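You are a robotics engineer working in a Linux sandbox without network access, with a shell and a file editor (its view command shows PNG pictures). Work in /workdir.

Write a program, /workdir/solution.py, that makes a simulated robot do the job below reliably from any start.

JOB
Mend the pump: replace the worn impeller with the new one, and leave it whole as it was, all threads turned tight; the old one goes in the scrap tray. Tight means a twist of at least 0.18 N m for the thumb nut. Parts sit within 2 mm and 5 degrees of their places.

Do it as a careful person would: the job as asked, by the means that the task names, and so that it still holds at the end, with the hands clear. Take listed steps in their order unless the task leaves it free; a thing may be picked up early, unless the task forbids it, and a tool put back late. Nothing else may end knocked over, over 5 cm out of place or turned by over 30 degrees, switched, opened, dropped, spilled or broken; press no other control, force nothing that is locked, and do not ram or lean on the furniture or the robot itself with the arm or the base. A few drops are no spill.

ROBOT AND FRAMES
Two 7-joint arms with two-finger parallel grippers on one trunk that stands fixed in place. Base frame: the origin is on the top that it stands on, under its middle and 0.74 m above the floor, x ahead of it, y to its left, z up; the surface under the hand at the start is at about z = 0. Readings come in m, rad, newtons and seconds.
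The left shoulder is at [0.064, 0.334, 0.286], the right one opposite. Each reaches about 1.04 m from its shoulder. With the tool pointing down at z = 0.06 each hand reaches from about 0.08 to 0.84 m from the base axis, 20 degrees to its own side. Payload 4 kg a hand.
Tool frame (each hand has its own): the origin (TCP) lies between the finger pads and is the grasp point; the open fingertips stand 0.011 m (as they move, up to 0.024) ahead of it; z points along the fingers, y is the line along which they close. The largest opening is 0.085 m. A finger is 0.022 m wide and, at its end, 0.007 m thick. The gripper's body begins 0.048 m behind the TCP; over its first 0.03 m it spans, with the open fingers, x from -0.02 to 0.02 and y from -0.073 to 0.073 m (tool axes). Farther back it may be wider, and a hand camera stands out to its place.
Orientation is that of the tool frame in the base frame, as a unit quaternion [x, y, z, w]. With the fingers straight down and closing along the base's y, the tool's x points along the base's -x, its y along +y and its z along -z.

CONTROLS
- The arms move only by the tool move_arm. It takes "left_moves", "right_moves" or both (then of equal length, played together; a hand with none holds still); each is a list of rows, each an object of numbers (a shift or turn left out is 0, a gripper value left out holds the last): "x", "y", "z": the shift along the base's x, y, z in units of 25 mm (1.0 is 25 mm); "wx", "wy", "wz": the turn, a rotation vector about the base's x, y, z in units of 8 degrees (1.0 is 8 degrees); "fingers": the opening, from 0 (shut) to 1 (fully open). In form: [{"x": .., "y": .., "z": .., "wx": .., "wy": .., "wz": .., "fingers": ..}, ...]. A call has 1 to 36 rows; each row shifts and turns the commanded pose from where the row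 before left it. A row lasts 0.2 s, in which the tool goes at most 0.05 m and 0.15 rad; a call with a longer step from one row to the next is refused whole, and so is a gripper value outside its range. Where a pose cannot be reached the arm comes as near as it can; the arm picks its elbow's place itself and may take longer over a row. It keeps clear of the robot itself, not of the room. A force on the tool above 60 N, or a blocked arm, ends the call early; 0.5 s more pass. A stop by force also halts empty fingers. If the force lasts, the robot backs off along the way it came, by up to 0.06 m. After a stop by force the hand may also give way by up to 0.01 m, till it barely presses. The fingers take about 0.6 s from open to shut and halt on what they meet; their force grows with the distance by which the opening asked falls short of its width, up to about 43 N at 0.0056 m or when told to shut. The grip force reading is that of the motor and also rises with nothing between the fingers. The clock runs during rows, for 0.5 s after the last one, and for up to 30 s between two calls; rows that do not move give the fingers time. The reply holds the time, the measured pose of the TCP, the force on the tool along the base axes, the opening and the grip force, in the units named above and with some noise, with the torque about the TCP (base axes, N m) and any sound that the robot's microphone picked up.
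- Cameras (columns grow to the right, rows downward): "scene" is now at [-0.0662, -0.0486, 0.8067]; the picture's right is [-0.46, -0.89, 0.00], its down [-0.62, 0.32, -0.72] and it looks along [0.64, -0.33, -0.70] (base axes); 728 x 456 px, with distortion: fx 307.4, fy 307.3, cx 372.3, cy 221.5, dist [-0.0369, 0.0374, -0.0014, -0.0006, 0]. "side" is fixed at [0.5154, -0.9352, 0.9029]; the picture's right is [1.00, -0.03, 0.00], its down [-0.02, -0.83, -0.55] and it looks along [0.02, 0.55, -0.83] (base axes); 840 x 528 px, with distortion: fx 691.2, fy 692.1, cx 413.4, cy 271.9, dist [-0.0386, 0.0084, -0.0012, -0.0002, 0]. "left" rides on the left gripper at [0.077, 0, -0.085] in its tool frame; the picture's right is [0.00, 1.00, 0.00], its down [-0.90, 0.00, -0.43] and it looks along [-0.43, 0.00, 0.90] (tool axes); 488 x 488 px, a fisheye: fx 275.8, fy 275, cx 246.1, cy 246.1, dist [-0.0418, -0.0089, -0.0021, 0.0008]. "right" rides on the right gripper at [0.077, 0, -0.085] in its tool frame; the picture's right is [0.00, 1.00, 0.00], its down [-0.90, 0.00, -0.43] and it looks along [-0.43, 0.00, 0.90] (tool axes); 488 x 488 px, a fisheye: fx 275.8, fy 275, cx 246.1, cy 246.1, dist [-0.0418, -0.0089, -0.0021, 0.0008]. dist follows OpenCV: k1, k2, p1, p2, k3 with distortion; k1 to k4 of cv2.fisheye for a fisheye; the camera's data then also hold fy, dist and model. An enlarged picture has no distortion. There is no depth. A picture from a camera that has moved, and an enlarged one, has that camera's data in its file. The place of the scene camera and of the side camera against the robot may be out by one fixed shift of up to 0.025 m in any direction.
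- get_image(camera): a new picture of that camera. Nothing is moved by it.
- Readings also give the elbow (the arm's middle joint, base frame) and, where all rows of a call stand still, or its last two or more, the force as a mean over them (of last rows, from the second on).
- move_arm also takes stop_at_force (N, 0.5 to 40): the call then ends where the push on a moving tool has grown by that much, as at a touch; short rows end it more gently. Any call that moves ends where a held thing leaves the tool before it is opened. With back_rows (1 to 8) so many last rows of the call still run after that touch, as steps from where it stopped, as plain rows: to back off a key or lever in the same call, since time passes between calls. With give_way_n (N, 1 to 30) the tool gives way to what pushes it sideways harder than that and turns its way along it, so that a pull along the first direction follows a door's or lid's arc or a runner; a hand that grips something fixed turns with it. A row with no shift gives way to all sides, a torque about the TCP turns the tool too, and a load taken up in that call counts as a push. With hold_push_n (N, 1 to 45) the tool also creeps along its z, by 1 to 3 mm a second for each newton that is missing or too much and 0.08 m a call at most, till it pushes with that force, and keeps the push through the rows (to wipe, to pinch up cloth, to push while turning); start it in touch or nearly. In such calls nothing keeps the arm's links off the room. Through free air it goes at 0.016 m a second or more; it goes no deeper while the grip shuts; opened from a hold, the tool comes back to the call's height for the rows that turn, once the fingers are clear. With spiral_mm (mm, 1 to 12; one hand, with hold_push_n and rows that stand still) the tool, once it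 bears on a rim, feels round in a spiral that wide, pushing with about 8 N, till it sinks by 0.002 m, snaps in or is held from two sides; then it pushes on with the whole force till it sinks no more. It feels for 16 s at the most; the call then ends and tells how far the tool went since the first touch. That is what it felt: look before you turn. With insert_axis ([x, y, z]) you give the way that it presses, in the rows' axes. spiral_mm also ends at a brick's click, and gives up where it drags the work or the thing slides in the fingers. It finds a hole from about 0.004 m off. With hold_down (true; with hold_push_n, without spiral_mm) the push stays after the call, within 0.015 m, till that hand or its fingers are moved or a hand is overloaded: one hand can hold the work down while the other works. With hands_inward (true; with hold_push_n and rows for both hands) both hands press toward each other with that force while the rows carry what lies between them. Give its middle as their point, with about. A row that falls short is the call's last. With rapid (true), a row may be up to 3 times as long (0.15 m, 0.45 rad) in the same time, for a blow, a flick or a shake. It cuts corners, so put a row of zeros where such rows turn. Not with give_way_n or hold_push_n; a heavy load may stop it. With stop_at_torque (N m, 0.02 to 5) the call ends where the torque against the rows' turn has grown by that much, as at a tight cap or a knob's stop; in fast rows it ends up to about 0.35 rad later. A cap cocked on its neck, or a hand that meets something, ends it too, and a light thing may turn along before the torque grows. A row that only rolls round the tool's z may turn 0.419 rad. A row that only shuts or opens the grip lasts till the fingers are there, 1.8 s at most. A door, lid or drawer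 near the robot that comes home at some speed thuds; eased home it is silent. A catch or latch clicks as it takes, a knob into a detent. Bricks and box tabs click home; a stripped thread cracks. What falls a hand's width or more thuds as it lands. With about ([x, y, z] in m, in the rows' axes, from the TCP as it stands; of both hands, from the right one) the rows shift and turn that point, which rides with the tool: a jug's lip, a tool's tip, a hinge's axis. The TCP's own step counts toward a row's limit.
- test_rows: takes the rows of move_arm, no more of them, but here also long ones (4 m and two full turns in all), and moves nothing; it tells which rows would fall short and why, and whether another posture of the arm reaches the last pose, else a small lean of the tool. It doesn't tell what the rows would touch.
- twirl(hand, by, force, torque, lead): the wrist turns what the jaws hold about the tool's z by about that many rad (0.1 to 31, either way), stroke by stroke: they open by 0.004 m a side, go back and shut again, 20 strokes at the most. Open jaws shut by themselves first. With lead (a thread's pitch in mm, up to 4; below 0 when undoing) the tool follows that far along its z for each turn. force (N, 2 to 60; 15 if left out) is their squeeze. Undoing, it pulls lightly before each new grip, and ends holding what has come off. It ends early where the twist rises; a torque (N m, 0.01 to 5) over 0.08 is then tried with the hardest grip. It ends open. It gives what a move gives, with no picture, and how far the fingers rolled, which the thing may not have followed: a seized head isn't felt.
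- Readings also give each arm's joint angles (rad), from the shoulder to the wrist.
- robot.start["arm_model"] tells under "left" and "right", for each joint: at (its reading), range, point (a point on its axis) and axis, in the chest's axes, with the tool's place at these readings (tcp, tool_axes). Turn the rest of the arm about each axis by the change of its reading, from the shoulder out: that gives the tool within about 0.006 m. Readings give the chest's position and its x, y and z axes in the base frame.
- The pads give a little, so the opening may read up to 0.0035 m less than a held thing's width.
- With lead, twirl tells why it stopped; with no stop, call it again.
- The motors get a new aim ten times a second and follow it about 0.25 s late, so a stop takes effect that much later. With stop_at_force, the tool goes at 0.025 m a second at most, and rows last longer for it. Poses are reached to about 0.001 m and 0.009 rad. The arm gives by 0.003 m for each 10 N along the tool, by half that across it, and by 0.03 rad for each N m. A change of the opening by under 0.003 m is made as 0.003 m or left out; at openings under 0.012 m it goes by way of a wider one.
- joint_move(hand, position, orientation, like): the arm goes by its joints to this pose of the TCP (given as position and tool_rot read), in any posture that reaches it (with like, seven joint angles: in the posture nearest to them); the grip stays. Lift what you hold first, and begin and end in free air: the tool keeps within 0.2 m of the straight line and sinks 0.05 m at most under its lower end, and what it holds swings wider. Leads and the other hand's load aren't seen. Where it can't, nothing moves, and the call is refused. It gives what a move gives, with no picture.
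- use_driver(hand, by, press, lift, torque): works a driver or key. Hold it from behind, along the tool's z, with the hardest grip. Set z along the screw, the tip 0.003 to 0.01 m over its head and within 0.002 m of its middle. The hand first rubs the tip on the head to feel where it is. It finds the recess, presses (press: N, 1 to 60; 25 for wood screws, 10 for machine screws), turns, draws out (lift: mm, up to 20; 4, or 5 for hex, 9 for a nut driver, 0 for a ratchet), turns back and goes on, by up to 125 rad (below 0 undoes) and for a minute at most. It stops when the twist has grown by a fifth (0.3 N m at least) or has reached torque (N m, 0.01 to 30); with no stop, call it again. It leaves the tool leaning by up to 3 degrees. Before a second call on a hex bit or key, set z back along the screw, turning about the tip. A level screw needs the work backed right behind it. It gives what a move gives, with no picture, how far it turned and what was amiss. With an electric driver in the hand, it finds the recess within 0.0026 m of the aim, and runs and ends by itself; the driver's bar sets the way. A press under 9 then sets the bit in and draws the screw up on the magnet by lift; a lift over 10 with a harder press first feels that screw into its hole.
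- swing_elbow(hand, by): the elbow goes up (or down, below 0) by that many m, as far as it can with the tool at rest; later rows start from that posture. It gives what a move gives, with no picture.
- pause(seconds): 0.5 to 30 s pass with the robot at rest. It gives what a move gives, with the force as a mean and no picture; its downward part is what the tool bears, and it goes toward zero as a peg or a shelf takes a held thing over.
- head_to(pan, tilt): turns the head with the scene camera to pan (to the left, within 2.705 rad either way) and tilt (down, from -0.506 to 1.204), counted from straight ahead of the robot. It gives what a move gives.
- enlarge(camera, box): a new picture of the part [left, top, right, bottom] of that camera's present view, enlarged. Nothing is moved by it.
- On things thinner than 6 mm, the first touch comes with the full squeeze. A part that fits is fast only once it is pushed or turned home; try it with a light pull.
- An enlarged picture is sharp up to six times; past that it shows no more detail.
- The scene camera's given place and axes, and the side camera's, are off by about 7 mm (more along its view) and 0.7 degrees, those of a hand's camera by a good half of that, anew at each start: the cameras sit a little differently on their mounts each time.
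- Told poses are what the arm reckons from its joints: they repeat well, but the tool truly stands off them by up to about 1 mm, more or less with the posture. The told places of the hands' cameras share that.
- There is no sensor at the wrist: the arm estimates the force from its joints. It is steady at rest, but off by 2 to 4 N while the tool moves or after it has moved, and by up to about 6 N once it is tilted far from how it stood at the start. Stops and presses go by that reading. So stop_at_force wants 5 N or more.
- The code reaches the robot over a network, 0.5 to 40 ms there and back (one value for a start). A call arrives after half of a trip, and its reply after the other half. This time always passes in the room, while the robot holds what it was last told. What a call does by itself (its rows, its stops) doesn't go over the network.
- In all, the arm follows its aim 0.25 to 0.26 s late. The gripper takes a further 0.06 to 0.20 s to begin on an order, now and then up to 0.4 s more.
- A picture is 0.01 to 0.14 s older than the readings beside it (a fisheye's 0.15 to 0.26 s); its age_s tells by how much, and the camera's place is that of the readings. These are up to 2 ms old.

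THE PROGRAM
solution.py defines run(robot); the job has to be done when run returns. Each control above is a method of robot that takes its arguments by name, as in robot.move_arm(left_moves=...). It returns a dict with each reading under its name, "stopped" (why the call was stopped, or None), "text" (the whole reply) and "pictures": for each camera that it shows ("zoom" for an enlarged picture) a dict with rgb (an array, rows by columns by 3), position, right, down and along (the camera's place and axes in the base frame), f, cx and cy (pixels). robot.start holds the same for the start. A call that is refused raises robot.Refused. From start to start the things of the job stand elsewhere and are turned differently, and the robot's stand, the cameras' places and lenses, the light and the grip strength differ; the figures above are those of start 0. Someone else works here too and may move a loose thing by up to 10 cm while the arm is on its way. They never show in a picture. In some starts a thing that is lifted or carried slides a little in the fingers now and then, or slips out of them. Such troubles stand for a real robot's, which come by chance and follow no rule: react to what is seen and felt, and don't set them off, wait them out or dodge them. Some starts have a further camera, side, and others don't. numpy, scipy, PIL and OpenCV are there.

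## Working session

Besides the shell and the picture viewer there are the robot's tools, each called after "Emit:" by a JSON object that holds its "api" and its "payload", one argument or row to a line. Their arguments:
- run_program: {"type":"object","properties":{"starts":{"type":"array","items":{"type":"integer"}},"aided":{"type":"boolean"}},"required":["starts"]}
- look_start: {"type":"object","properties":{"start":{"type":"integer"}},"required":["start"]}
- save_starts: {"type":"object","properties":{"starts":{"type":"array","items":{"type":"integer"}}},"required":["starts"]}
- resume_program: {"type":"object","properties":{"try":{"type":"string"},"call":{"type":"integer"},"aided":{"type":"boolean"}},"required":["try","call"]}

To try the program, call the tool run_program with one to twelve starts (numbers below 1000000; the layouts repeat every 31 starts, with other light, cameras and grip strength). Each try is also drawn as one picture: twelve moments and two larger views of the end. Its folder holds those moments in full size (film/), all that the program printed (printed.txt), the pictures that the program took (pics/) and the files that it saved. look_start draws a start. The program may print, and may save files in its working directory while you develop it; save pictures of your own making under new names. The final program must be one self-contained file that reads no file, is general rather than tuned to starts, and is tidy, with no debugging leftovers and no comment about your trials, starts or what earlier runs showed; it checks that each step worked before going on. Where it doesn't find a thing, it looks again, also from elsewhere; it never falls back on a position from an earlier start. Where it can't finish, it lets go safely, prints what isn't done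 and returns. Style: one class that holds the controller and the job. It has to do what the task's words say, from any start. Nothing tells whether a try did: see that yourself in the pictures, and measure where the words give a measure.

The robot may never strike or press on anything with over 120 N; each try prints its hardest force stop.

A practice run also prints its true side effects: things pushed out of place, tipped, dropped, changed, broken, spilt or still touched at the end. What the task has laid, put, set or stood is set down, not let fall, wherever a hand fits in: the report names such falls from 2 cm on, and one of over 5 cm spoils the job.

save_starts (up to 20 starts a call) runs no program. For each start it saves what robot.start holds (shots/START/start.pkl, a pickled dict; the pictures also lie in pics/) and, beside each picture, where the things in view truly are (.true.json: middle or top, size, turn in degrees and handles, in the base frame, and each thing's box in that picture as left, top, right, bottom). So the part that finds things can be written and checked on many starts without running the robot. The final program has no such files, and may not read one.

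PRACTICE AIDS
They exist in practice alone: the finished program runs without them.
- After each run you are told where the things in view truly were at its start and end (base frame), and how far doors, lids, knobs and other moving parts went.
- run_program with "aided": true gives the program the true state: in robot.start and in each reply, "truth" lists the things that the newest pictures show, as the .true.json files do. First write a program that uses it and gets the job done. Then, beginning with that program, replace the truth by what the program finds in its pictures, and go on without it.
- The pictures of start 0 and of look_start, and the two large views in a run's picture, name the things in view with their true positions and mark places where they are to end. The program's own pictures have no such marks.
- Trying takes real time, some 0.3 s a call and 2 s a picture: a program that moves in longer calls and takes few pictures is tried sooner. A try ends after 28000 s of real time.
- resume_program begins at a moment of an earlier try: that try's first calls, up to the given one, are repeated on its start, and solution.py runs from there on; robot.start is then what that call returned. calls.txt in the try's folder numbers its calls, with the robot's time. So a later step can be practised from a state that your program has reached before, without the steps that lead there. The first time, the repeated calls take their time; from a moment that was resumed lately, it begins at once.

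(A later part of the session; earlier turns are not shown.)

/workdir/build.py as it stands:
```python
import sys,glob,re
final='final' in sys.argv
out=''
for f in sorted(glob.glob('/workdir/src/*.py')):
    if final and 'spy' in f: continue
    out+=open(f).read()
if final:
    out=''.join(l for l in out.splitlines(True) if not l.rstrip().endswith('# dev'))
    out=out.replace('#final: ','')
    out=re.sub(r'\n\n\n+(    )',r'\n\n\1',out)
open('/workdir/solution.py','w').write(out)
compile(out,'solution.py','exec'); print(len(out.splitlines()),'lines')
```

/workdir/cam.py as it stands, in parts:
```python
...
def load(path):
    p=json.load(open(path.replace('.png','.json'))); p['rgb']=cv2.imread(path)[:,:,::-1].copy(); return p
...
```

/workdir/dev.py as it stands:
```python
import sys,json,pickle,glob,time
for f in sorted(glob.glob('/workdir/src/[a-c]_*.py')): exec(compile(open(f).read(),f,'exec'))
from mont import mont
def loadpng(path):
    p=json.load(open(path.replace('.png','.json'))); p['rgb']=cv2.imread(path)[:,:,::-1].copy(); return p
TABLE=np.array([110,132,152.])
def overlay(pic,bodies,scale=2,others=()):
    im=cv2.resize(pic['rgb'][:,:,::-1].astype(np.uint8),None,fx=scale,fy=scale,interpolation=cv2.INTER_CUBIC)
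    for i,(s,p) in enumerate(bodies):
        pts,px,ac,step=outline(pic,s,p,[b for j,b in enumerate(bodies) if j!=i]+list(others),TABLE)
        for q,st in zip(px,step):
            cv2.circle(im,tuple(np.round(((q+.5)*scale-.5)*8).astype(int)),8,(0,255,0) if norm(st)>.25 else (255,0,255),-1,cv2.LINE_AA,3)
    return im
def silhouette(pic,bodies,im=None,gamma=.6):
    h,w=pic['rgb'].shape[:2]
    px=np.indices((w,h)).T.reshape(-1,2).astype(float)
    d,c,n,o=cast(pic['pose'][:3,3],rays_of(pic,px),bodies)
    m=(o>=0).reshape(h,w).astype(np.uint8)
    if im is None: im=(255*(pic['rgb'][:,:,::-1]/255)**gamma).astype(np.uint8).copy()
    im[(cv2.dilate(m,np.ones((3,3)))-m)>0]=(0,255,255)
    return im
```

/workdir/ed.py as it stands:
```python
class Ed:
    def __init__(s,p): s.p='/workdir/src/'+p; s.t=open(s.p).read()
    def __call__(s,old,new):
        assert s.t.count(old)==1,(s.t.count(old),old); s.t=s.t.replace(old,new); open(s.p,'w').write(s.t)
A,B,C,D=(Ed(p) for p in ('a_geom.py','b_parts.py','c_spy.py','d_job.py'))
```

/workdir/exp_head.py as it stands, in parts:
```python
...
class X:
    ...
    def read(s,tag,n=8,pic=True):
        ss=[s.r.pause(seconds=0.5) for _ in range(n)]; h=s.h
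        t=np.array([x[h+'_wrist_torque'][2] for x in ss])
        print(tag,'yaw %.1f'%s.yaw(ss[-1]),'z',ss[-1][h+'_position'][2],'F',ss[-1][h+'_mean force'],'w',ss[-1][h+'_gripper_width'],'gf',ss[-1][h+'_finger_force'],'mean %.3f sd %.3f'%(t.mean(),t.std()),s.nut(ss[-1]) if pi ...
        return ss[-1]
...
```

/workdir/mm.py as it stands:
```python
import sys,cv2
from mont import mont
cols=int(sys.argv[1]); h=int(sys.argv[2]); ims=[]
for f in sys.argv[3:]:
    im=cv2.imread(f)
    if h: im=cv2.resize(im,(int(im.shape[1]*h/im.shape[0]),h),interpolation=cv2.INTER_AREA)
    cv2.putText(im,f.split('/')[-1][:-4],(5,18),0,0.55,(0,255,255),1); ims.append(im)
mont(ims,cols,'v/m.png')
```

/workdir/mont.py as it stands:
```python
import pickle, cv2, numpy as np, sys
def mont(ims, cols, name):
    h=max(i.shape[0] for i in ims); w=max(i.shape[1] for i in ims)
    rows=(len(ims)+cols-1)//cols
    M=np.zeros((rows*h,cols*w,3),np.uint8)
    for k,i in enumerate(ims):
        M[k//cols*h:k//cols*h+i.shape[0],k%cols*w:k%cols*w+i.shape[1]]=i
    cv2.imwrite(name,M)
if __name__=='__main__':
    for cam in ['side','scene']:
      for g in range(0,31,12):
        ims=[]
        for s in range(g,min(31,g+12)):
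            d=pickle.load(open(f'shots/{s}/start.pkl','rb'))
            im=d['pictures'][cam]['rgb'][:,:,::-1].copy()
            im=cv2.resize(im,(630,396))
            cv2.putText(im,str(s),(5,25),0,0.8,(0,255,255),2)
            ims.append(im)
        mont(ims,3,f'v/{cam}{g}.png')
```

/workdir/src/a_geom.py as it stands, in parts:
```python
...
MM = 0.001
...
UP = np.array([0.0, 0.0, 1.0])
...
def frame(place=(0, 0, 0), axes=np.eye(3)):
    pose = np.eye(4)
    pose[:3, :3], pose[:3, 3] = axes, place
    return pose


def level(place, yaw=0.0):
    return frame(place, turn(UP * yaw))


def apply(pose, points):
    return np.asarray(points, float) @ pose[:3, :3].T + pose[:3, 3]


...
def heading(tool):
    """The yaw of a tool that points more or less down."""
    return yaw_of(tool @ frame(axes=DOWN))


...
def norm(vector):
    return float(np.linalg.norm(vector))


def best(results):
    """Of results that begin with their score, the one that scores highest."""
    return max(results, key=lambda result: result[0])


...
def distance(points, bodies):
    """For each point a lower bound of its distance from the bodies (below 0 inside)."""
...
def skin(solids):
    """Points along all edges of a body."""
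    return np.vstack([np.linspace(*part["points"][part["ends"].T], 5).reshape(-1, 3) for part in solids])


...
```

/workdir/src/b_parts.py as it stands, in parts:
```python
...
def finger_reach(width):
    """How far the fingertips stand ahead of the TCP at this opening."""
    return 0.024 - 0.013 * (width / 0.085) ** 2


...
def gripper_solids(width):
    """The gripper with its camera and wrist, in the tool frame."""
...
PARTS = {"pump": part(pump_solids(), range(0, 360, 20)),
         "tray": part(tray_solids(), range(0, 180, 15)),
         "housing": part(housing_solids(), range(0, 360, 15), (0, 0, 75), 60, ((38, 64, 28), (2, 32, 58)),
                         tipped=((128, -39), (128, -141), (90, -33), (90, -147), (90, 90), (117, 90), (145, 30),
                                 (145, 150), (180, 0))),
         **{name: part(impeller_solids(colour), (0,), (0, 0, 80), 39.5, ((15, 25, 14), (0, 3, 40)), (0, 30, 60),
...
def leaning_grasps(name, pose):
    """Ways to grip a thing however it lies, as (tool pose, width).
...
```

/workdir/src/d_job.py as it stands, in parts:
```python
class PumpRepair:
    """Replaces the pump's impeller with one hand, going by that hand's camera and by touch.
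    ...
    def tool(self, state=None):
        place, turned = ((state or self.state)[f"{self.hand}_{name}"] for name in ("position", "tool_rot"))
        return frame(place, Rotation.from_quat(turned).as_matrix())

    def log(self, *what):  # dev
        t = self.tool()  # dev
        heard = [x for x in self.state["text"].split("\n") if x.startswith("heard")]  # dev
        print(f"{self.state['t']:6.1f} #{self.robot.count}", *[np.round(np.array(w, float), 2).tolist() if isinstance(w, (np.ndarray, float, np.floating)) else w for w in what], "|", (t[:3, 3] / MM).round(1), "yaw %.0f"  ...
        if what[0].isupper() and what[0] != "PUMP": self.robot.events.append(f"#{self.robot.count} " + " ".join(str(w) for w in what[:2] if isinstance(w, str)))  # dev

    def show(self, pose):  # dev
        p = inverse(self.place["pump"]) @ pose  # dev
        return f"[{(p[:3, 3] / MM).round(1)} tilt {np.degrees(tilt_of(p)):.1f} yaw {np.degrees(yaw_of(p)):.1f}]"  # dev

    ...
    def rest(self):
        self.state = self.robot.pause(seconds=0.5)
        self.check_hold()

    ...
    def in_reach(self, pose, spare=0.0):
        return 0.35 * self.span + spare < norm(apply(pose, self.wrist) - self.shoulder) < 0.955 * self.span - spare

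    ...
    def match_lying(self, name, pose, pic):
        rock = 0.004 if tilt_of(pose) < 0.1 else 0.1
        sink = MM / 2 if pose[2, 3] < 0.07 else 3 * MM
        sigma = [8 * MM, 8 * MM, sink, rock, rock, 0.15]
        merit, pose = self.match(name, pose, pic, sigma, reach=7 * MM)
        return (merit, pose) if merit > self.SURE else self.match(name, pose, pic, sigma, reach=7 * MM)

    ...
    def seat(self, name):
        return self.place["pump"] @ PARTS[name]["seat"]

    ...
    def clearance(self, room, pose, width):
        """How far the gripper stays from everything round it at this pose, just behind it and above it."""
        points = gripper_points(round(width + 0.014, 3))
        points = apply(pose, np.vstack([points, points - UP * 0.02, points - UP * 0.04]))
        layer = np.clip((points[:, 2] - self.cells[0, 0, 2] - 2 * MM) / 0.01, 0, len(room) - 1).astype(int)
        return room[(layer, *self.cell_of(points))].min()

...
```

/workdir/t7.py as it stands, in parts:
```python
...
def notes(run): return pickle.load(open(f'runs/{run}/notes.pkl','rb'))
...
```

```bash
cd /workdir; python3 - <<'E'
from ed import *
B("""(0, 0, 75), 60, ((38, 64, 28), (2, 32, 58)),
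""","""(0, 0, 75), 60, ((38, 64, 28), (2, 32, 58)),
                         (0, 150, -150),
""")
D("""        merit, pose = best(fits)
        if merit < self.SURE and name != "tray":""","""        merit, pose = best(fits)
        if 0.25 < merit < self.SURE and name == "housing" and abs(pose[2, 2]) > 0.98:
            merit, pose = best(self.match_lying(name, pose @ level((0, 0, 0), spin), pic)
                               for spin in np.radians(range(0, 150, 15)))
            fits.append((merit, pose))  # dev
        if merit < self.SURE and name != "tray":""")
C("""            self.count += 1
            s = getattr(self.r, name)(**k)
""","""            self.count += 1
            s = self.drop(k) if name == "move_arm" else None
            s = s or getattr(self.r, name)(**k)
""")
C("""    def note(self""","""    def drop(self, k):
        job, key = self.__dict__.get("job"), self.hand + "_moves"
        if not job or not job.held or len(k) > 1 or self.drops < 1 or any("fingers" in r for r in k[key]): return None
        off = (job.tool() @ job.in_hand - job.seat(job.held))[:3, 3]
        if norm(off[:2]) < 5 * MM and off[2] < 0.012 or job.held.split()[-1] not in self.config["parts"]: return None
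        hits = np.flatnonzero(self.rng.random(len(k[key])) < self.config["rate"])
        if not len(hits): return None
        self.drops -= 1
        rows = [dict(r) for r in k[key][:hits[0] + 3]]
        rows[hits[0]]["fingers"] = (job.hold_width + 0.008) / 0.085
        self.r.move_arm(**{key: rows + [{}] * (hits[0] + 3 - len(rows))})
        s = self.r.move_arm(**{key: [{"fingers": 0}]})
        self.count += 1
        job.log("DROP", job.held)
        return dict(s, stopped="the held thing left the tool")

    def note(self""")
C("""        job.rest()
""","""        job.rest()
        self.job, self.config, self.rng = job, json.load(open("/workdir/drops.json")), np.random.default_rng()
        self.drops = self.config["per_step"]
""")
C("if len(self.notes) > 150: return","if len(self.notes) > 250: return")
D("""if what[0].isupper() and what[0] != "PUMP":""","""if what[0].isupper() and what[0] not in ("PUMP", "ELBOW", "SLIP" * (self.robot.events[-1:] > [] and "DROP" in self.robot.events[-1])):""")
E
echo '{"per_step":1,"rate":0.035,"parts":["nut","housing","impeller"]}' > drops.json; python3 build.py
cat > t10.py <<'E'
from dev import *
exec(open('/workdir/src/d_job.py').read())
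N=pickle.load(open('runs/028_start21/notes.pkl','rb'))
job=pickle.load(open('runs/028_start21/state5.pkl','rb'))[2]
j=PumpRepair.__new__(PumpRepair); j.__dict__.update(job)
for n in N:
    if n['name']=='housing' and n['n']>340:
        pic=dict(n['pic'],rgb=n['pic']['rgb'].astype(np.float32)); pose=n['best'][0]; t=time.time()
        r=[j.match_lying('housing',pose@level((0,0,0),s),pic) for s in np.radians(range(0,150,15))]
        print(n['n'],round(n['best'][1],2),[round(x[0],2) for x in r],j.show(best(r)[1]),round(time.time()-t,1))
E
python3 t10.py
```

```text
1588 lines
345 0.91 [np.float64(0.91), np.float64(0.4), np.float64(0.4), np.float64(0.45), np.float64(0.9), np.float64(0.4), np.float64(0.55), np.float64(0.45), np.float64(0.44), np.float64(0.43)] [[-229.6   65.6    0.2] tilt 0.2 yaw -0.0] 4.7
356 0.43 [np.float64(0.79), np.float64(0.41), np.float64(0.34), np.float64(0.41), np.float64(0.79), np.float64(0.41), np.float64(0.34), np.float64(0.45), np.float64(0.38), np.float64(0.33)] [[-259.6   74.8   -0.2] tilt 0.1 yaw -14.5] 4.9
362 0.43 [np.float64(0.77), np.float64(0.4), np.float64(0.35), np.float64(0.52), np.float64(0.77), np.float64(0.4), np.float64(0.35), np.float64(0.44), np.float64(0.38), np.float64(0.34)] [[-259.7   74.8   -0.5] tilt 0.1 yaw -14.5] 5.5
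371 0.41 [np.float64(0.41), np.float64(0.42), np.float64(0.81), np.float64(0.81), np.float64(0.5), np.float64(0.46), np.float64(0.81), np.float64(0.81), np.float64(0.5), np.float64(0.48)] [[-259.7   75.    -0.4] tilt 0.1 yaw -14.3] 5.6
387 0.45 [np.float64(0.81), np.float64(0.45), np.float64(0.38), np.float64(0.47), np.float64(0.81), np.float64(0.45), np.float64(0.35), np.float64(0.46), np.float64(0.38), np.float64(0.47)] [[-259.7   75.5   -0.3] tilt 0.2 yaw -14.6] 4.0
394 0.58 [np.float64(0.88), np.float64(0.51), np.float64(0.43), np.float64(0.66), np.float64(0.88), np.float64(0.51), np.float64(0.62), np.float64(0.59), np.float64(0.48), np.float64(0.48)] [[-259.9   74.5   -0. ] tilt 0.3 yaw -14.3] 4.4
407 0.59 [np.float64(0.84), np.float64(0.46), np.float64(0.52), np.float64(0.59), np.float64(0.84), np.float64(0.46), np.float64(0.62), np.float64(0.57), np.float64(0.52), np.float64(0.46)] [[  0.6   0.2 134.8] tilt 0.3 yaw -150.2] 5.4
418 0.63 [np.float64(0.84), np.float64(0.43), np.float64(0.42), np.float64(0.58), np.float64(0.84), np.float64(0.48), np.float64(0.47), np.float64(0.54), np.float64(0.42), np.float64(0.48)] [[ 0.7 -0.  74.8] tilt 0.2 yaw -150.8] 6.3
```

Emit:
{"api": "run_program", "payload": {
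  "starts": [27,28,29,30,2,7],
  "aided": true
}}

```text
start 27: the program ran to its end; ended at 329 s after 188 calls; force stops 0; side effects: pump nut0 on the floor; picture: runs/029_start27/film.png
truly, at the start (base frame, m): pump gasket middle [0.593, -0.453, 0.074], turned -45.0 degrees; pump housing middle [0.605, -0.442, 0.107], turned -45.0 degrees; new impeller middle [0.445, -0.297, 0.013], turned -64.0 degrees; thumb nut middle [0.549, -0.427, 0.116], turned -45.0 degrees; thumb nut middle [0.619, -0.498, 0.116], turned -45.0 degrees; scrap tray top [0.67, -0.643, 0.004], turned -15.0 degrees
truly, at the end (base frame, m): pump gasket middle [0.593, -0.453, 0.074], turned -45.0 degrees; pump housing middle [0.605, -0.442, 0.107], turned -45.0 degrees; new impeller middle [0.445, -0.297, 0.013], turned -64.0 degrees; thumb nut middle [0.619, 0.057, -0.733], turned 163.0 degrees; thumb nut middle [0.619, -0.498, 0.116], turned -45.0 degrees; worn impeller middle [0.593, -0.453, 0.093], turned -45.0 degrees; scrap tray top [0.67, -0.643, 0.004], turned -15.0 degrees; scrap tray middle [0.67, -0.643, 0.013], turned -15.0 degrees
Stopped: the first nut is not to be found. Not done: take off the first nut, take off the second nut, take off the housing, scrap the worn impeller, fit the new impeller, put back the housing, screw on the first nut, screw on the second nut, tighten the first nut, tighten the second nut
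#122 DROP first nut; #126 FIND first nut

start 28: the program ran to its end; ended at 696 s after 359 calls; force stops 0; side effects: none; picture: runs/029_start28/film.png
truly, at the start (base frame, m): pump gasket middle [0.487, -0.489, 0.074], turned -45.0 degrees; pump housing middle [0.499, -0.477, 0.107], turned -45.0 degrees; new impeller middle [0.626, -0.503, 0.013], turned -139.0 degrees; thumb nut middle [0.443, -0.462, 0.116], turned -45.0 degrees; thumb nut middle [0.513, -0.533, 0.116], turned -45.0 degrees; scrap tray top [0.557, -0.678, 0.004], turned -60.0 degrees; pump leaflet middle [0.658, -0.28, 0.133], turned -45.0 degrees; scrap tray middle [0.557, -0.678, 0.013], turned -60.0 degrees
truly, at the end (base frame, m): pump gasket middle [0.487, -0.489, 0.074], turned -45.0 degrees; pump housing middle [0.421, -0.296, 0.045], turned 82.0 degrees; new impeller middle [0.626, -0.503, 0.013], turned -139.0 degrees; thumb nut middle [0.373, -0.389, 0.007], turned -39.0 degrees; thumb nut middle [0.636, -0.593, 0.007], turned 140.0 degrees; worn impeller middle [0.311, -0.437, 0.013], turned -45.0 degrees; scrap tray top [0.557, -0.678, 0.004], turned -60.0 degrees; pump leaflet middle [0.658, -0.28, 0.133], turned -45.0 degrees; scrap tray middle [0.557, -0.678, 0.013], turned -60.0 degrees
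Stopped: the arm does not get where it has to go. Not done: scrap the worn impeller, fit the new impeller, put back the housing, screw on the first nut, screw on the second nut, tighten the first nut, tighten the second nut
#264 DROP housing; #268 FIND housing; #340 SHORT; #342 SHORT

start 29: the program ran to its end; ended at 863 s after 634 calls; force stops 0; side effects: none; picture: runs/029_start29/film.png
truly, at the start (base frame, m): pump gasket middle [0.523, -0.524, 0.074], turned -45.0 degrees; pump housing middle [0.534, -0.512, 0.107], turned -45.0 degrees; new impeller middle [0.344, -0.434, 0.013], turned -15.0 degrees; thumb nut middle [0.478, -0.498, 0.116], turned -45.0 degrees; thumb nut middle [0.549, -0.569, 0.116], turned -45.0 degrees; scrap tray top [0.627, -0.703, 0.004], turned -67.0 degrees; scrap tray middle [0.627, -0.703, 0.013], turned -67.0 degrees; pump leaflet middle [0.679, -0.34, 0.133], turned -37.0 degrees
truly, at the end (base frame, m): pump gasket middle [0.523, -0.524, 0.074], turned -45.0 degrees; pump housing middle [0.534, -0.513, 0.107], turned -45.0 degrees; new impeller middle [0.523, -0.524, 0.093], turned -15.0 degrees; thumb nut middle [0.478, -0.498, 0.116], turned 92.0 degrees; thumb nut middle [0.549, -0.569, 0.116], turned -62.0 degrees; worn impeller middle [0.615, -0.688, 0.017], turned -45.0 degrees; scrap tray top [0.627, -0.703, 0.004], turned -67.0 degrees; scrap tray middle [0.627, -0.703, 0.013], turned -67.0 degrees; pump leaflet middle [0.679, -0.34, 0.133], turned -37.0 degrees
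#489 DROP second nut

start 30: the program ran to its end; ended at 427 s after 321 calls; force stops 0; side effects: pump worn was dropped, not set down; picture: runs/029_start30/film.png
truly, at the start (base frame, m): pump gasket middle [0.523, -0.453, 0.074], turned -45.0 degrees; pump housing middle [0.534, -0.442, 0.107], turned -45.0 degrees; new impeller middle [0.421, -0.298, 0.013], turned 50.0 degrees; thumb nut middle [0.478, -0.427, 0.116], turned -45.0 degrees; thumb nut middle [0.549, -0.498, 0.116], turned -45.0 degrees; scrap tray top [0.682, -0.565, 0.004], turned -29.0 degrees; pump leaflet middle [0.677, -0.239, 0.133], turned -29.0 degrees; scrap tray middle [0.682, -0.565, 0.013], turned -29.0 degrees
truly, at the end (base frame, m): pump gasket middle [0.523, -0.453, 0.074], turned -45.0 degrees; pump housing middle [0.623, -0.673, 0.032], turned 0.0 degrees; new impeller middle [0.421, -0.298, 0.013], turned 50.0 degrees; thumb nut middle [0.383, -0.378, 0.007], turned 135.0 degrees; thumb nut middle [0.557, -0.613, 0.007], turned 135.0 degrees; worn impeller middle [0.795, -0.481, 0.013], turned 17.0 degrees; scrap tray top [0.682, -0.565, 0.004], turned -29.0 degrees; scrap tray middle [0.682, -0.565, 0.013], turned -29.0 degrees; pump leaflet middle [0.677, -0.239, 0.133], turned -29.0 degrees; address label middle [0.964, -0.725, 0.075], turned -45.0 degrees; label feeder middle [0.983, -0.707, 0.038], turned -45.0 degrees
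Stopped: the worn impeller lies where the fingers cannot get at it. Not done: scrap the worn impeller, fit the new impeller, put back the housing, screw on the first nut, screw on the second nut, tighten the first nut, tighten the second nut
#245 DROP second nut; #304 DROP worn impeller; #308 FIND worn impeller

start 2: the program ran to its end; ended at 872 s after 634 calls; force stops 0; side effects: none; picture: runs/029_start2/film.png
truly, at the start (base frame, m): pump gasket middle [0.524, 0.523, 0.074], turned 45.0 degrees; pump housing middle [0.512, 0.534, 0.107], turned 45.0 degrees; new impeller middle [0.412, 0.385, 0.013], turned -32.0 degrees; thumb nut middle [0.498, 0.478, 0.116], turned 45.0 degrees; thumb nut middle [0.568, 0.549, 0.116], turned 45.0 degrees; scrap tray top [0.652, 0.659, 0.004], turned 37.0 degrees; pump leaflet middle [0.288, 0.644, 0.133], turned 49.0 degrees; scrap tray middle [0.652, 0.659, 0.013], turned 37.0 degrees
truly, at the end (base frame, m): pump gasket middle [0.524, 0.523, 0.074], turned 45.0 degrees; pump housing middle [0.512, 0.534, 0.107], turned 45.0 degrees; new impeller middle [0.524, 0.523, 0.093], turned -32.0 degrees; thumb nut middle [0.498, 0.478, 0.116], turned 26.0 degrees; thumb nut middle [0.568, 0.549, 0.116], turned 19.0 degrees; worn impeller middle [0.628, 0.658, 0.017], turned 45.0 degrees; scrap tray top [0.652, 0.659, 0.004], turned 37.0 degrees; scrap tray middle [0.652, 0.659, 0.013], turned 37.0 degrees; pump leaflet middle [0.288, 0.644, 0.133], turned 49.0 degrees
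#120 DROP first nut; #373 DROP first nut; #377 FIND first nut

start 7: the program ran to its end; ended at 739 s after 336 calls; force stops 0; side effects: none; picture: runs/029_start7/film.png
truly, at the start (base frame, m): pump gasket middle [0.558, -0.418, 0.074], turned -45.0 degrees; pump housing middle [0.569, -0.406, 0.107], turned -45.0 degrees; new impeller middle [0.459, -0.293, 0.013], turned 173.0 degrees; thumb nut middle [0.513, -0.392, 0.116], turned -45.0 degrees; thumb nut middle [0.584, -0.462, 0.116], turned -45.0 degrees; scrap tray top [0.65, -0.611, 0.004], turned -67.0 degrees; pump leaflet middle [0.667, -0.204, 0.133], turned -44.0 degrees
truly, at the end (base frame, m): pump gasket middle [0.558, -0.418, 0.074], turned -45.0 degrees; pump housing middle [0.458, -0.31, 0.022], turned -148.0 degrees; new impeller middle [0.476, -0.284, 0.013], turned -157.0 degrees; thumb nut middle [0.38, -0.376, 0.007], turned -6.0 degrees; thumb nut middle [0.418, -0.327, 0.007], turned 152.0 degrees; worn impeller middle [0.558, -0.418, 0.093], turned -45.0 degrees; scrap tray top [0.65, -0.611, 0.004], turned -67.0 degrees; scrap tray middle [0.65, -0.611, 0.013], turned -67.0 degrees
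Stopped: the housing is not to be found. Not done: take off the housing, scrap the worn impeller, fit the new impeller, put back the housing, screw on the first nut, screw on the second nut, tighten the first nut, tighten the second nut
#231 DROP second nut; #235 FIND second nut; #266 DROP housing; #270 FIND housing
```

```bash
cd /workdir; f(){ sed -n "/$2/,\$p" runs/029_start$1/log.txt | grep -v "light\|pull\|press\|   \. \|ELBOW" | cut -c1-$3 | head -$4; }; f 28 "DROP" 210 50; echo; f 30 "DROP worn" 200 14; echo; f 7 "DROP housing" 200 22
```

```text
 379.8 #264 DROP housing | [ 486.9 -487.9  201.6] yaw 45 F [-0.3 -0.7 -1.4] w 27.9 j7 -1.395 el [ 0.31 -0.25  0.61] 
 383.2 #264 SLIP housing [[-129.7   42.5  141. ] tilt 0.3 yaw 0.0] | [ 425.8 -366.9  201.4] yaw 45 F [ 1.1  0.5 -0.3] w 0.0 j7 -1.599 el [ 0.22 -0.18  0.64] the held thing left the tool
 386.2 #268 sight housing [[-132.    40.6   -0. ] tilt 0.0 yaw -67.5] 0.0 [0.0, 0.01] | [ 426.7 -366.9  231.1] yaw 45 F [ 0.   0.1 -1.2] w 38.8 j7 -1.648 el [ 0.2  -0.18  0.65] 
 386.2 #268 FIND housing | [ 426.7 -366.9  231.1] yaw 45 F [ 0.   0.1 -1.2] w 38.8 j7 -1.648 el [ 0.2  -0.18  0.65] 
 390.9 #272 find housing 0.16 [[-193.1   84.     0.1] tilt 0.0 yaw -60.0] | [ 426.  -366.6  270.1] yaw 45 F [-0.3 -0.5 -0.7] w 85.1 j7 -1.691 el [ 0.18 -0.18  0.66] 
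 421.9 #274 sight housing [[-192.2   82.2    0.1] tilt 0.1 yaw -52.6] 0.22 [0.22, 0.23] | [ 426.  -366.6  270.1] yaw 45 F [-0.3 -0.7 -0.5] w 85.1 j7 -1.691 el [ 0.18 -0.18  0.66] 
 421.9 #274 find housing -0.02 [[-95.7   1.1   0. ] tilt 0.0 yaw 90.0] | [ 426.  -366.6  270.1] yaw 45 F [-0.3 -0.7 -0.5] w 85.1 j7 -1.691 el [ 0.18 -0.18  0.66] 
 421.9 #274 find housing -0.04 [[ 97.  -28.3   0.1] tilt 0.0 yaw 15.0] | [ 426.  -366.6  270.1] yaw 45 F [-0.3 -0.7 -0.5] w 85.1 j7 -1.691 el [ 0.18 -0.18  0.66] 
 428.9 #281 find housing 0.14 [[-196.7   80.3    0.1] tilt 0.0 yaw 135.0] | [ 426.1 -366.5  269.8] yaw 108 F [-0.9 -0.5  0. ] w 85.1 j7 -1.023 el [ 0.14 -0.3   0.7 ] 
 428.9 #281 find housing -0.06 [[-129.7   -1.4    0. ] tilt 0.0 yaw -150.0] | [ 426.1 -366.5  269.8] yaw 108 F [-0.9 -0.5  0. ] w 85.1 j7 -1.023 el [ 0.14 -0.3   0.7 ] 
 428.9 #281 find housing -0.07 [[75.1 61.8  0.1] tilt 0.0 yaw -165.0] | [ 426.1 -366.5  269.8] yaw 108 F [-0.9 -0.5  0. ] w 85.1 j7 -1.023 el [ 0.14 -0.3   0.7 ] 
 465.1 #288 find housing -0.04 [[ 90.1 -28.1   0.1] tilt 0.0 yaw 105.0] | [ 452.5 -523.5  269.9] yaw 171 F [0.4 0.  0.5] w 85.1 j7 0.272 el [ 0.18 -0.41  0.68] 
 465.1 #288 find housing -0.09 [[89.1  2.3  0.1] tilt 0.0 yaw 75.0] | [ 452.5 -523.5  269.9] yaw 171 F [0.4 0.  0.5] w 85.1 j7 0.272 el [ 0.18 -0.41  0.68] 
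 465.1 #288 find housing -0.11 [[178.1 -35.4   0.1] tilt 0.0 yaw -0.0] | [ 452.5 -523.5  269.9] yaw 171 F [0.4 0.  0.5] w 85.1 j7 0.272 el [ 0.18 -0.41  0.68] 
 501.5 #295 find housing 0.18 [[-189.    73.8    0.1] tilt 0.0 yaw -135.0] | [ 332.8 -360.3  270.3] yaw -126 F [ 0.9 -0.9 -0.4] w 85.1 j7 1.121 el [ 0.05 -0.32  0.71] 
 531.5 #297 sight housing [[-185.    75.6    0. ] tilt 0.0 yaw -71.0] 0.18 [0.18, 0.19] | [ 332.8 -360.3  270.3] yaw -126 F [ 0.8 -1.1 -0.4] w 85.1 j7 1.121 el [ 0.05 -0.32  0.71] 
 531.5 #297 find housing -0.01 [[-51.2  55.4   0.1] tilt 0.0 yaw -15.0] | [ 332.8 -360.3  270.3] yaw -126 F [ 0.8 -1.1 -0.4] w 85.1 j7 1.121 el [ 0.05 -0.32  0.71] 
 531.5 #297 find housing -0.05 [[-103.6   10.3    0. ] tilt 0.0 yaw 90.0] | [ 332.8 -360.3  270.3] yaw -126 F [ 0.8 -1.1 -0.4] w 85.1 j7 1.121 el [ 0.05 -0.32  0.71] 
 545.8 #304 find housing -0.04 [[ 98.7 -50.    0. ] tilt 0.0 yaw -150.0] | [ 558.4 -628.8  269.9] yaw 45 F [-0.4  0.5 -0.5] w 85.1 j7 -1.993 el [ 0.26 -0.52  0.6 ] 
 545.8 #304 find housing -0.06 [[-144.9   74.1   29.1] tilt 90.0 yaw -95.0] | [ 558.4 -628.8  269.9] yaw 45 F [-0.4  0.5 -0.5] w 85.1 j7 -1.993 el [ 0.26 -0.52  0.6 ] 
 545.8 #304 find housing -0.08 [[ 15.9 -71.9   0. ] tilt 0.0 yaw 180.0] | [ 558.4 -628.8  269.9] yaw 45 F [-0.4  0.5 -0.5] w 85.1 j7 -1.993 el [ 0.26 -0.52  0.6 ] 
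 582.0 #311 find housing -0.04 [[89.1 -5.   0.1] tilt 0.0 yaw 105.0] | [ 452.9 -522.6  269.9] yaw 108 F [ 1.3 -0.6  0.3] w 85.1 j7 -1.274 el [ 0.14 -0.53  0.64] 
 582.0 #311 find housing -0.07 [[-209.5   91.5    0.1] tilt 0.0 yaw -45.0] | [ 452.9 -522.6  269.9] yaw 108 F [ 1.3 -0.6  0.3] w 85.1 j7 -1.274 el [ 0.14 -0.53  0.64] 
 582.0 #311 find housing -0.07 [[-151.4   71.4   42.2] tilt 90.0 yaw 45.0] | [ 452.9 -522.6  269.9] yaw 108 F [ 1.3 -0.6  0.3] w 85.1 j7 -1.274 el [ 0.14 -0.53  0.64] 
 620.7 #319 find housing 0.43 [[-211.5   73.7   29.1] tilt 90.0 yaw 125.0] | [ 333.  -360.2  270.3] yaw 171 F [ 0.5 -0.3 -0.1] w 85.1 j7 -0.197 el [ 0.04 -0.38  0.7 ] 
 651.5 #321 sight housing [[-210.    71.3   29. ] tilt 90.0 yaw 137.0] 0.97 [0.97] | [ 333.  -360.2  270.3] yaw 171 F [ 0.3 -0.3  0. ] w 85.1 j7 -0.197 el [ 0.04 -0.38  0.7 ] 
=== STEP 3 call 322
 652.7 #322 grasp worn impeller 0 11.2 | [ 333.  -360.2  270.3] yaw 171 F [ 0.4 -0.4 -0.1] w 85.1 j7 -0.197 el [ 0.04 -0.38  0.7 ] 
 662.6 #329 sight worn impeller [[-0.2  0.1 79. ] tilt 0.2 yaw -0.5] 0.9 [0.9] | [ 488.7 -487.3  164.3] yaw 45 F [ 0.6 -0.1  0.5] w 27.9 j7 -1.415 el [ 0.32 -0.26  0.61] 
 667.3 #333 grip worn impeller | [ 488.4 -486.9  118.6] yaw 45 F [-1.2  1.3  0.2] w 14.1 j7 -1.33 el [ 0.34 -0.26  0.59] 
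 676.1 #340 SHORT [18.26, -67.6, 0.34] [0.0, 0.0, -0.0] | [ 519.  -593.3  180.7] yaw 45 F [ 0.1  0.9 -0.3] w 14.1 j7 -1.03 el [ 0.44 -0.29  0.46] 
 677.7 #342 SHORT [17.76, -67.1, 0.14] [0.0, 0.0, -0.0] | [ 519.5 -593.8  180.9] yaw 45 F [0.2 0.2 0.7] w 14.1 j7 -1.04 el [ 0.44 -0.29  0.47] 
Traceback (most recent call last):
  File "solution.py", line 1577, in work
    self.persist(*steps[0][1:])
    ~~~~~~~~~~~~^^^^^^^^^^^^^^^
  File "solution.py", line 1545, in persist
    return step(name)
  File "solution.py", line 1438, in scrap
    self.travel(self.leaning(shifted(target, UP * 0.07)))
    ~~~~~~~~~~~^^^^^^^^^^^^^^^^^^^^^^^^^^^^^^^^^^^^^^^^^^
  File "solution.py", line 876, in travel
    self.arrive(pose)
    ~~~~~~~~~~~^^^^^^
  File "solution.py", line 837, in arrive
    raise RuntimeError("the arm does not get where it has to go")
RuntimeError: the arm does not get where it has to go

 678.5 #344 test [45.03, 0.54] every row is in reach | [ 519.9 -593.9  181. ] yaw 45 F [0.2 0.2 0.7] w 14.1 j7 -1.04 el [ 0.44 -0.29  0.47] 
 684.8 #350 held worn impeller [1.29, 0.42, 39.65] -> [1.02, 0.64, 40.09] [0.98, -0.29] 0.84 | [ 312.8 -435.2  130.1] yaw 45 F [ 0.  -0.6  0.4] w 14.1 j7 -0.637 el [ 0.36 -0.13  0.51] 

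 405.7 #304 DROP worn impeller | [ 521.9 -453.2  180.6] yaw 45 F [-0.9  1.2 -0.5] w 14.1 j7 -1.841 el [ 0.28 -0.32  0.64] 
 408.3 #304 SLIP worn impeller [[ 95.8  11.7 140.7] tilt 0.4 yaw -0.3] | [ 598.7 -513.2  180.1] yaw 45 F [-2.3  0.6  2.2] w 0.0 j7 -1.796 el [ 0.35 -0.36  0.59] the held thing left the tool
 411.3 #308 sight worn impeller [[91.6 18.4  0. ] tilt 0.0 yaw -22.4] 0.0 [0.0, 0.0] | [ 598.8 -513.1  210.2] yaw 45 F [-0.6  1.   0. ] w 24.7 j7 -1.808 el [ 0.34 -0.36  0.6 ] 
 411.3 #308 FIND worn impeller | [ 598.8 -513.1  210.2] yaw 45 F [-0.6  1.   0. ] w 24.7 j7 -1.808 el [ 0.34 -0.36  0.6 ] 
 417.3 #312 find worn impeller 0.78 [[214.3 171.6   0. ] tilt 0.0 yaw 45.0] | [ 598.9 -511.5  270.4] yaw 45 F [-0.2  1.   1.6] w 85.1 j7 -1.84 el [ 0.32 -0.36  0.61] 
 418.8 #314 sight worn impeller [[212.5 172.8  -0.4] tilt 0.0 yaw 62.0] 0.9 [0.9] | [ 598.9 -511.5  270.4] yaw 45 F [-0.1  1.   1.6] w 85.1 j7 -1.84 el [ 0.32 -0.36  0.61] 
 418.8 #314 grasp worn impeller 0 47.94 | [ 598.9 -511.5  270.4] yaw 45 F [-0.1  1.   1.6] w 85.1 j7 -1.84 el [ 0.32 -0.36  0.61] 
 424.3 #320 sight worn impeller [[212.3 173.1  -0.8] tilt 0.3 yaw 62.0] 0.91 [0.91] | [ 795.6 -480.1  151.9] yaw 45 F [-0.2  0.7  1.7] w 85.1 j7 -1.986 el [ 0.42 -0.36  0.5 ] 
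Traceback (most recent call last):
  File "solution.py", line 1577, in work
    self.persist(*steps[0][1:])
    ~~~~~~~~~~~~^^^^^^^^^^^^^^^
  File "solution.py", line 1545, in persist
    return step(name)

 412.3 #266 DROP housing | [ 558.6 -417.2  200.9] yaw 45 F [ 0.4  0.8 -1.9] w 28.1 j7 -2.421 el [ 0.27 -0.44  0.63] 
 416.6 #266 SLIP housing [[-245.8  -70.7  141.1] tilt 0.3 yaw 0.0] | [ 334.5 -294.1  201.3] yaw 45 F [-0.3  0.   0.2] w 0.0 j7 -2.494 el [ 0.09 -0.33  0.71] the held thing left the tool
 419.7 #270 sight housing [[-246.   -70.6   -0. ] tilt 0.0 yaw 0.0] 0.0 [0.0, 0.0] | [ 335.1 -294.2  231. ] yaw 45 F [-1.   0.7  0. ] w 38.9 j7 -2.419 el [ 0.07 -0.32  0.71] 
 419.7 #270 FIND housing | [ 335.1 -294.2  231. ] yaw 45 F [-1.   0.7  0. ] w 38.9 j7 -2.419 el [ 0.07 -0.32  0.71] 
 424.4 #274 find housing 0.22 [[-167.8 -104.9    0. ] tilt 0.0 yaw 179.9] | [ 335.1 -294.5  269.6] yaw 45 F [-0.4  0.6 -0.5] w 85.1 j7 -2.34 el [ 0.05 -0.3   0.7 ] 
 455.4 #276 sight housing [[-170.  -103.7    0.1] tilt 0.0 yaw 114.3] 0.02 [0.02, 0.02, 0.03] | [ 335.1 -294.5  269.6] yaw 45 F [-0.3  0.5 -0.4] w 85.1 j7 -2.34 el [ 0.05 -0.3   0.7 ] 
 455.4 #276 find housing 0.02 [[-149.4  -18.5    0. ] tilt 0.0 yaw 44.9] | [ 335.1 -294.5  269.6] yaw 45 F [-0.3  0.5 -0.4] w 85.1 j7 -2.34 el [ 0.05 -0.3   0.7 ] 
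 455.4 #276 find housing -0.05 [[ 73.7 -63.9   0. ] tilt 0.0 yaw -15.1] | [ 335.1 -294.5  269.6] yaw 45 F [-0.3  0.5 -0.4] w 85.1 j7 -2.34 el [ 0.05 -0.3   0.7 ] 
 463.4 #283 find housing 0.25 [[-149.4  -25.8    0. ] tilt 0.0 yaw -45.1] | [ 335.2 -294.   269.3] yaw 108 F [-0.8  0.  -0.4] w 85.1 j7 -1.251 el [ 0.05 -0.3   0.71] 
 494.4 #285 sight housing [[-158.2  -26.     0. ] tilt 0.0 yaw 96.0] 0.15 [0.15, 0.15] | [ 335.2 -294.   269.3] yaw 108 F [-0.8  0.  -0.4] w 85.1 j7 -1.251 el [ 0.05 -0.3   0.71] 
 494.4 #285 find housing 0.17 [[-160.5  -97.5    0. ] tilt 0.0 yaw 179.9] | [ 335.2 -294.   269.3] yaw 108 F [-0.8  0.  -0.4] w 85.1 j7 -1.251 el [ 0.05 -0.3   0.71] 
 497.0 #287 sight housing [[-159.4  -96.     0. ] tilt 0.0 yaw -130.7] 0.04 [0.04, 0.04, 0.04, 0.03, 0.04] | [ 335.2 -294.   269.3] yaw 108 F [-0.8  0.  -0.3] w 85.1 j7 -1.251 el [ 0.05 -0.3   0.71] 
 497.0 #287 find housing -0.1 [[-38.4 -63.7   0. ] tilt 0.0 yaw 14.9] | [ 335.2 -294.   269.3] yaw 108 F [-0.8  0.  -0.3] w 85.1 j7 -1.251 el [ 0.05 -0.3   0.71] 
 507.3 #294 find housing 0.06 [[123.1 -61.2   0. ] tilt 0.0 yaw 164.9] | [ 523.9 -453.6  269.7] yaw 171 F [-0.1  0.3  0.2] w 85.1 j7 -0.096 el [ 0.22 -0.44  0.66] 
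 507.3 #294 find housing 0.05 [[-119.5  -86.4    0. ] tilt 0.0 yaw -45.1] | [ 523.9 -453.6  269.7] yaw 171 F [-0.1  0.3  0.2] w 85.1 j7 -0.096 el [ 0.22 -0.44  0.66] 
 507.3 #294 find housing 0.03 [[89.1 -5.1  0. ] tilt 0.0 yaw 74.9] | [ 523.9 -453.6  269.7] yaw 171 F [-0.1  0.3  0.2] w 85.1 j7 -0.096 el [ 0.22 -0.44  0.66] 
 543.8 #301 find housing 0.25 [[-148.7  -20.1    0. ] tilt 0.0 yaw -45.1] | [ 402.7 -290.8  269.2] yaw -126 F [-1.   0.   1.3] w 85.1 j7 0.12 el [ 0.2  -0.52  0.64] 
 574.8 #303 sight housing [[-153.2  -17.6    0.1] tilt 0.1 yaw -72.1] 0.22 [0.18, 0.22, 0.18, 0.22, 0.17, 0.18, 0.2] | [ 402.7 -290.8  269.2] yaw -126 F [-1.  -0.1  1.2] w 85.1 j7 0.12 el [ 0.2  -0.52
 574.8 #303 find housing 0.02 [[-51.1  55.2   0.1] tilt 0.0 yaw 179.9] | [ 402.7 -290.8  269.2] yaw -126 F [-1.  -0.1  1.2] w 85.1 j7 0.12 el [ 0.2  -0.52  0.64] 
 574.8 #303 find housing -0.0 [[-173.4  -76.1    0. ] tilt 0.0 yaw 134.9] | [ 402.7 -290.8  269.2] yaw -126 F [-1.  -0.1  1.2] w 85.1 j7 0.12 el [ 0.2  -0.52  0.64] 
 589.4 #310 find housing 0.1 [[-141.9   16.    42.2] tilt 90.0 yaw -75.1] | [ 629.5 -559.4  269.4] yaw 45 F [-1.   0.5  0.2] w 85.1 j7 -2.166 el [ 0.32 -0.51  0.57] 
 589.4 #310 find housing -0.03 [[-102.6 -101.9    0. ] tilt 0.0 yaw -165.1] | [ 629.5 -559.4  269.4] yaw 45 F [-1.   0.5  0.2] w 85.1 j7 -2.166 el [ 0.32 -0.51  0.57] 
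```

```bash
cd /workdir; grep -E "^(33[3-9]|34[0-3]) " runs/029_start28/trace.txt | cut -c1-330; python3 - <<'E'
import pickle
s=pickle.load(open('/workdir/runs/029_start28/state3.pkl','rb'))[2]
print(s['span'],s['wrist'],s['shoulder'],s['state']['left_position'],s['state']['left_elbow'])
E
R=runs/029_start28; ls $R/pics | grep -v json | tail -3; python3 mm.py 3 420 runs/029_start28/f0321.jpg runs/029_start7/f0303.jpg runs/029_start30/f0320.jpg runs/029_start30/map.png runs/029_start28/film/*_scene.png 2>&1 | tail -1; ls $R/film
```

```text
333 move_arm 1 {'fingers': 0.0} t 667.3 [0.4884, -0.4869, 0.1186] F [-1.2, 1.3, 0.2] T [0.09, -0.21, -0.02] w 0.0141 gf 51.7 q [-2.941, -0.759, -2.168, 1.728, -0.709, 1.051, -1.33] [] 
334 move_arm 1 {'z': 0.08} t 668.0 [0.4884, -0.4868, 0.1186] F [0.7, 0.2, -5.0] T [0.07, -0.25, -0.02] w 0.0141 gf 51.9 q [-2.941, -0.757, -2.166, 1.73, -0.709, 1.049, -1.328] [] 
335 move_arm 1 {'z': 0.08} t 668.8 [0.4883, -0.487, 0.1186] F [1.6, -0.6, -11.0] T [0.09, -0.32, -0.01] w 0.0141 gf 51.8 q [-2.941, -0.757, -2.166, 1.731, -0.71, 1.047, -1.326] [] 
336 move_arm 1 {'z': 0.08} t 670.2 [0.489, -0.4871, 0.1239] F [0.1, -0.2, 0.2] T [0.31, -0.05, 0.12] w 0.0141 gf 52.3 q [-2.937, -0.752, -2.159, 1.723, -0.702, 1.061, -1.333] ['heard: pop'] 
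337 move_arm 1 {'z': 0.08} t 671.7 [0.4885, -0.4873, 0.1267] F [1.9, 0.6, -1.0] T [0.26, 0.02, -0.05] w 0.0141 gf 52.0 q [-2.937, -0.747, -2.155, 1.721, -0.7, 1.068, -1.333] [] 
338 move_arm 5 {'z': 0.16} t 673.2 [0.4885, -0.4871, 0.1465] F [0.3, -0.3, -0.7] T [0.21, -0.11, -0.05] w 0.0141 gf 51.8 q [-2.916, -0.724, -2.124, 1.696, -0.672, 1.114, -1.356] [] 
339 move_arm 2 {'z': 0.69} t 674.1 [0.488, -0.4874, 0.1806] F [0.3, 0.2, -1.6] T [0.12, -0.06, 0.07] w 0.0141 gf 51.4 q [-2.901, -0.675, -2.096, 1.648, -0.616, 1.185, -1.4] [] 
340 move_arm 10 {'x': 0.2, 'y': -0.69} t 676.1 [0.519, -0.5933, 0.1807] F [0.1, 0.9, -0.3] T [-0.06, -0.08, 0.09] w 0.0141 gf 51.7 q [-3.061, -1.122, -1.548, 1.372, -1.127, 1.669, -1.03] [] 
341 swing_elbow 0  t 677.0 [0.5187, -0.5931, 0.1809] F [0.3, 0.5, 0.1] T [0.05, -0.04, 0.11] w 0.0141 gf 52.3 q [-3.061, -1.108, -1.567, 1.374, -1.112, 1.653, -1.037] [] 
342 move_arm 4 {'x': 0.19, 'y': -0.68, 'wx': 0.01, 'wy': 0.01} t 677.7 [0.5195, -0.5938, 0.1809] F [0.2, 0.2, 0.7] T [0.22, -0.05, 0.06] w 0.0141 gf 51.6 q [-3.063, -1.11, -1.569, 1.368, -1.112, 1.655, -1.04] [] 
343 swing_elbow 0  t 678.5 [0.5199, -0.5939, 0.181] F [0.2, 0.2, 0.7] T [0.21, -0.06, 0.06] w 0.0141 gf 51.5 q [-3.063, -1.108, -1.569, 1.368, -1.112, 1.655, -1.04] [] 
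0.7352319162087022 [-0.         -0.         -0.30950002] [ 0.0585 -0.3351  0.2858] [0.3251, 0.0983, 0.3792] [0.0919, 0.308, 0.705]
395_zoom.png
398_right.png
404_zoom.png
AttributeError: 'NoneType' object has no attribute 'shape'
00_0s.png
01_26s.png
02_68s.png
03_93s.png
04_116s.png
05_147s.png
06_198s.png
07_247s.png
08_307s.png
09_380s.png
10_576s.png
11_696s.png
```

```bash
cd /workdir; cat >> dev.py <<'E'
exec(compile(open('/workdir/src/d_job.py').read(),'d_job','exec'))
class Dummy:
    count=0; out=sys.stdout; events=[]
    def note(s,*a): pass
    def test_rows(s,**k): return dict(text='every row is in reach')
def jobof(run,i):
    j=PumpRepair.__new__(PumpRepair); j.__dict__.update(pickle.load(open(f'/workdir/runs/{run}/state{i}.pkl','rb'))[2]); j.robot=Dummy(); return j
def notes(run):
    N=pickle.load(open(f'/workdir/runs/{run}/notes.pkl','rb'))
    for n in N: n['pic']['rgb']=n['pic']['rgb'].astype(np.float32)
    return N
E
cat > t11.py <<'E'
from dev import *
j=jobof('029_start30',3); name='worn impeller'
j.place[name]=[n for n in notes('029_start30') if n['n']==320][0]['best'][0]
room, points = j.room(name), apply(j.place[name], skin(PARTS[name]["solids"]))
O=leaning_grasps(name,j.place[name]); print(len(O)); O=[o for o in O if j.in_reach(o[0])]; print(len(O))
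for g,w in O[:400:14]:
    way_in = [(gripper_solids(w + 3 * MM), g @ frame(-UP * back)) for back in (0, 0.01, 0.02, 0.035)]
    print(np.round([w/MM,np.degrees(heading(g)),np.degrees(np.arcsin(g[2,0])),apply(g,UP*finger_reach(w))[2]/MM,j.clearance(room,g,w)/MM,distance(points,way_in).min()/MM],1))
E
python3 t11.py;  python3 mm.py 4 400 runs/029_start28/f0321.jpg runs/029_start7/f0303.jpg runs/029_start30/f0320.jpg runs/029_start30/map.png
```

```text
528
143
[14.   8.7 -9.   9.4 38.4 -1.6]
[ 14.  158.7   9.    6.6  39.2  -0.6]
[ 14.  -51.3 -18.   10.7  25.6  -1.3]
[ 14.  158.7  18.    7.2  37.6  -1.3]
[ 14.  -21.3 -27.    8.6  37.6  -1. ]
[  14.  -171.3   27.     9.    39.2   -1.6]
[ 14.    8.7 -36.   12.   41.6  -1.6]
[ 14.   38.7 -36.    8.9  40.8  -1.2]
[  14.  -141.3   45.    14.3   39.2   -1.2]
[ 14.  128.7  45.   14.3   0.   -1.3]
[ 14.  158.7  54.   13.   31.2  -0.1]
```

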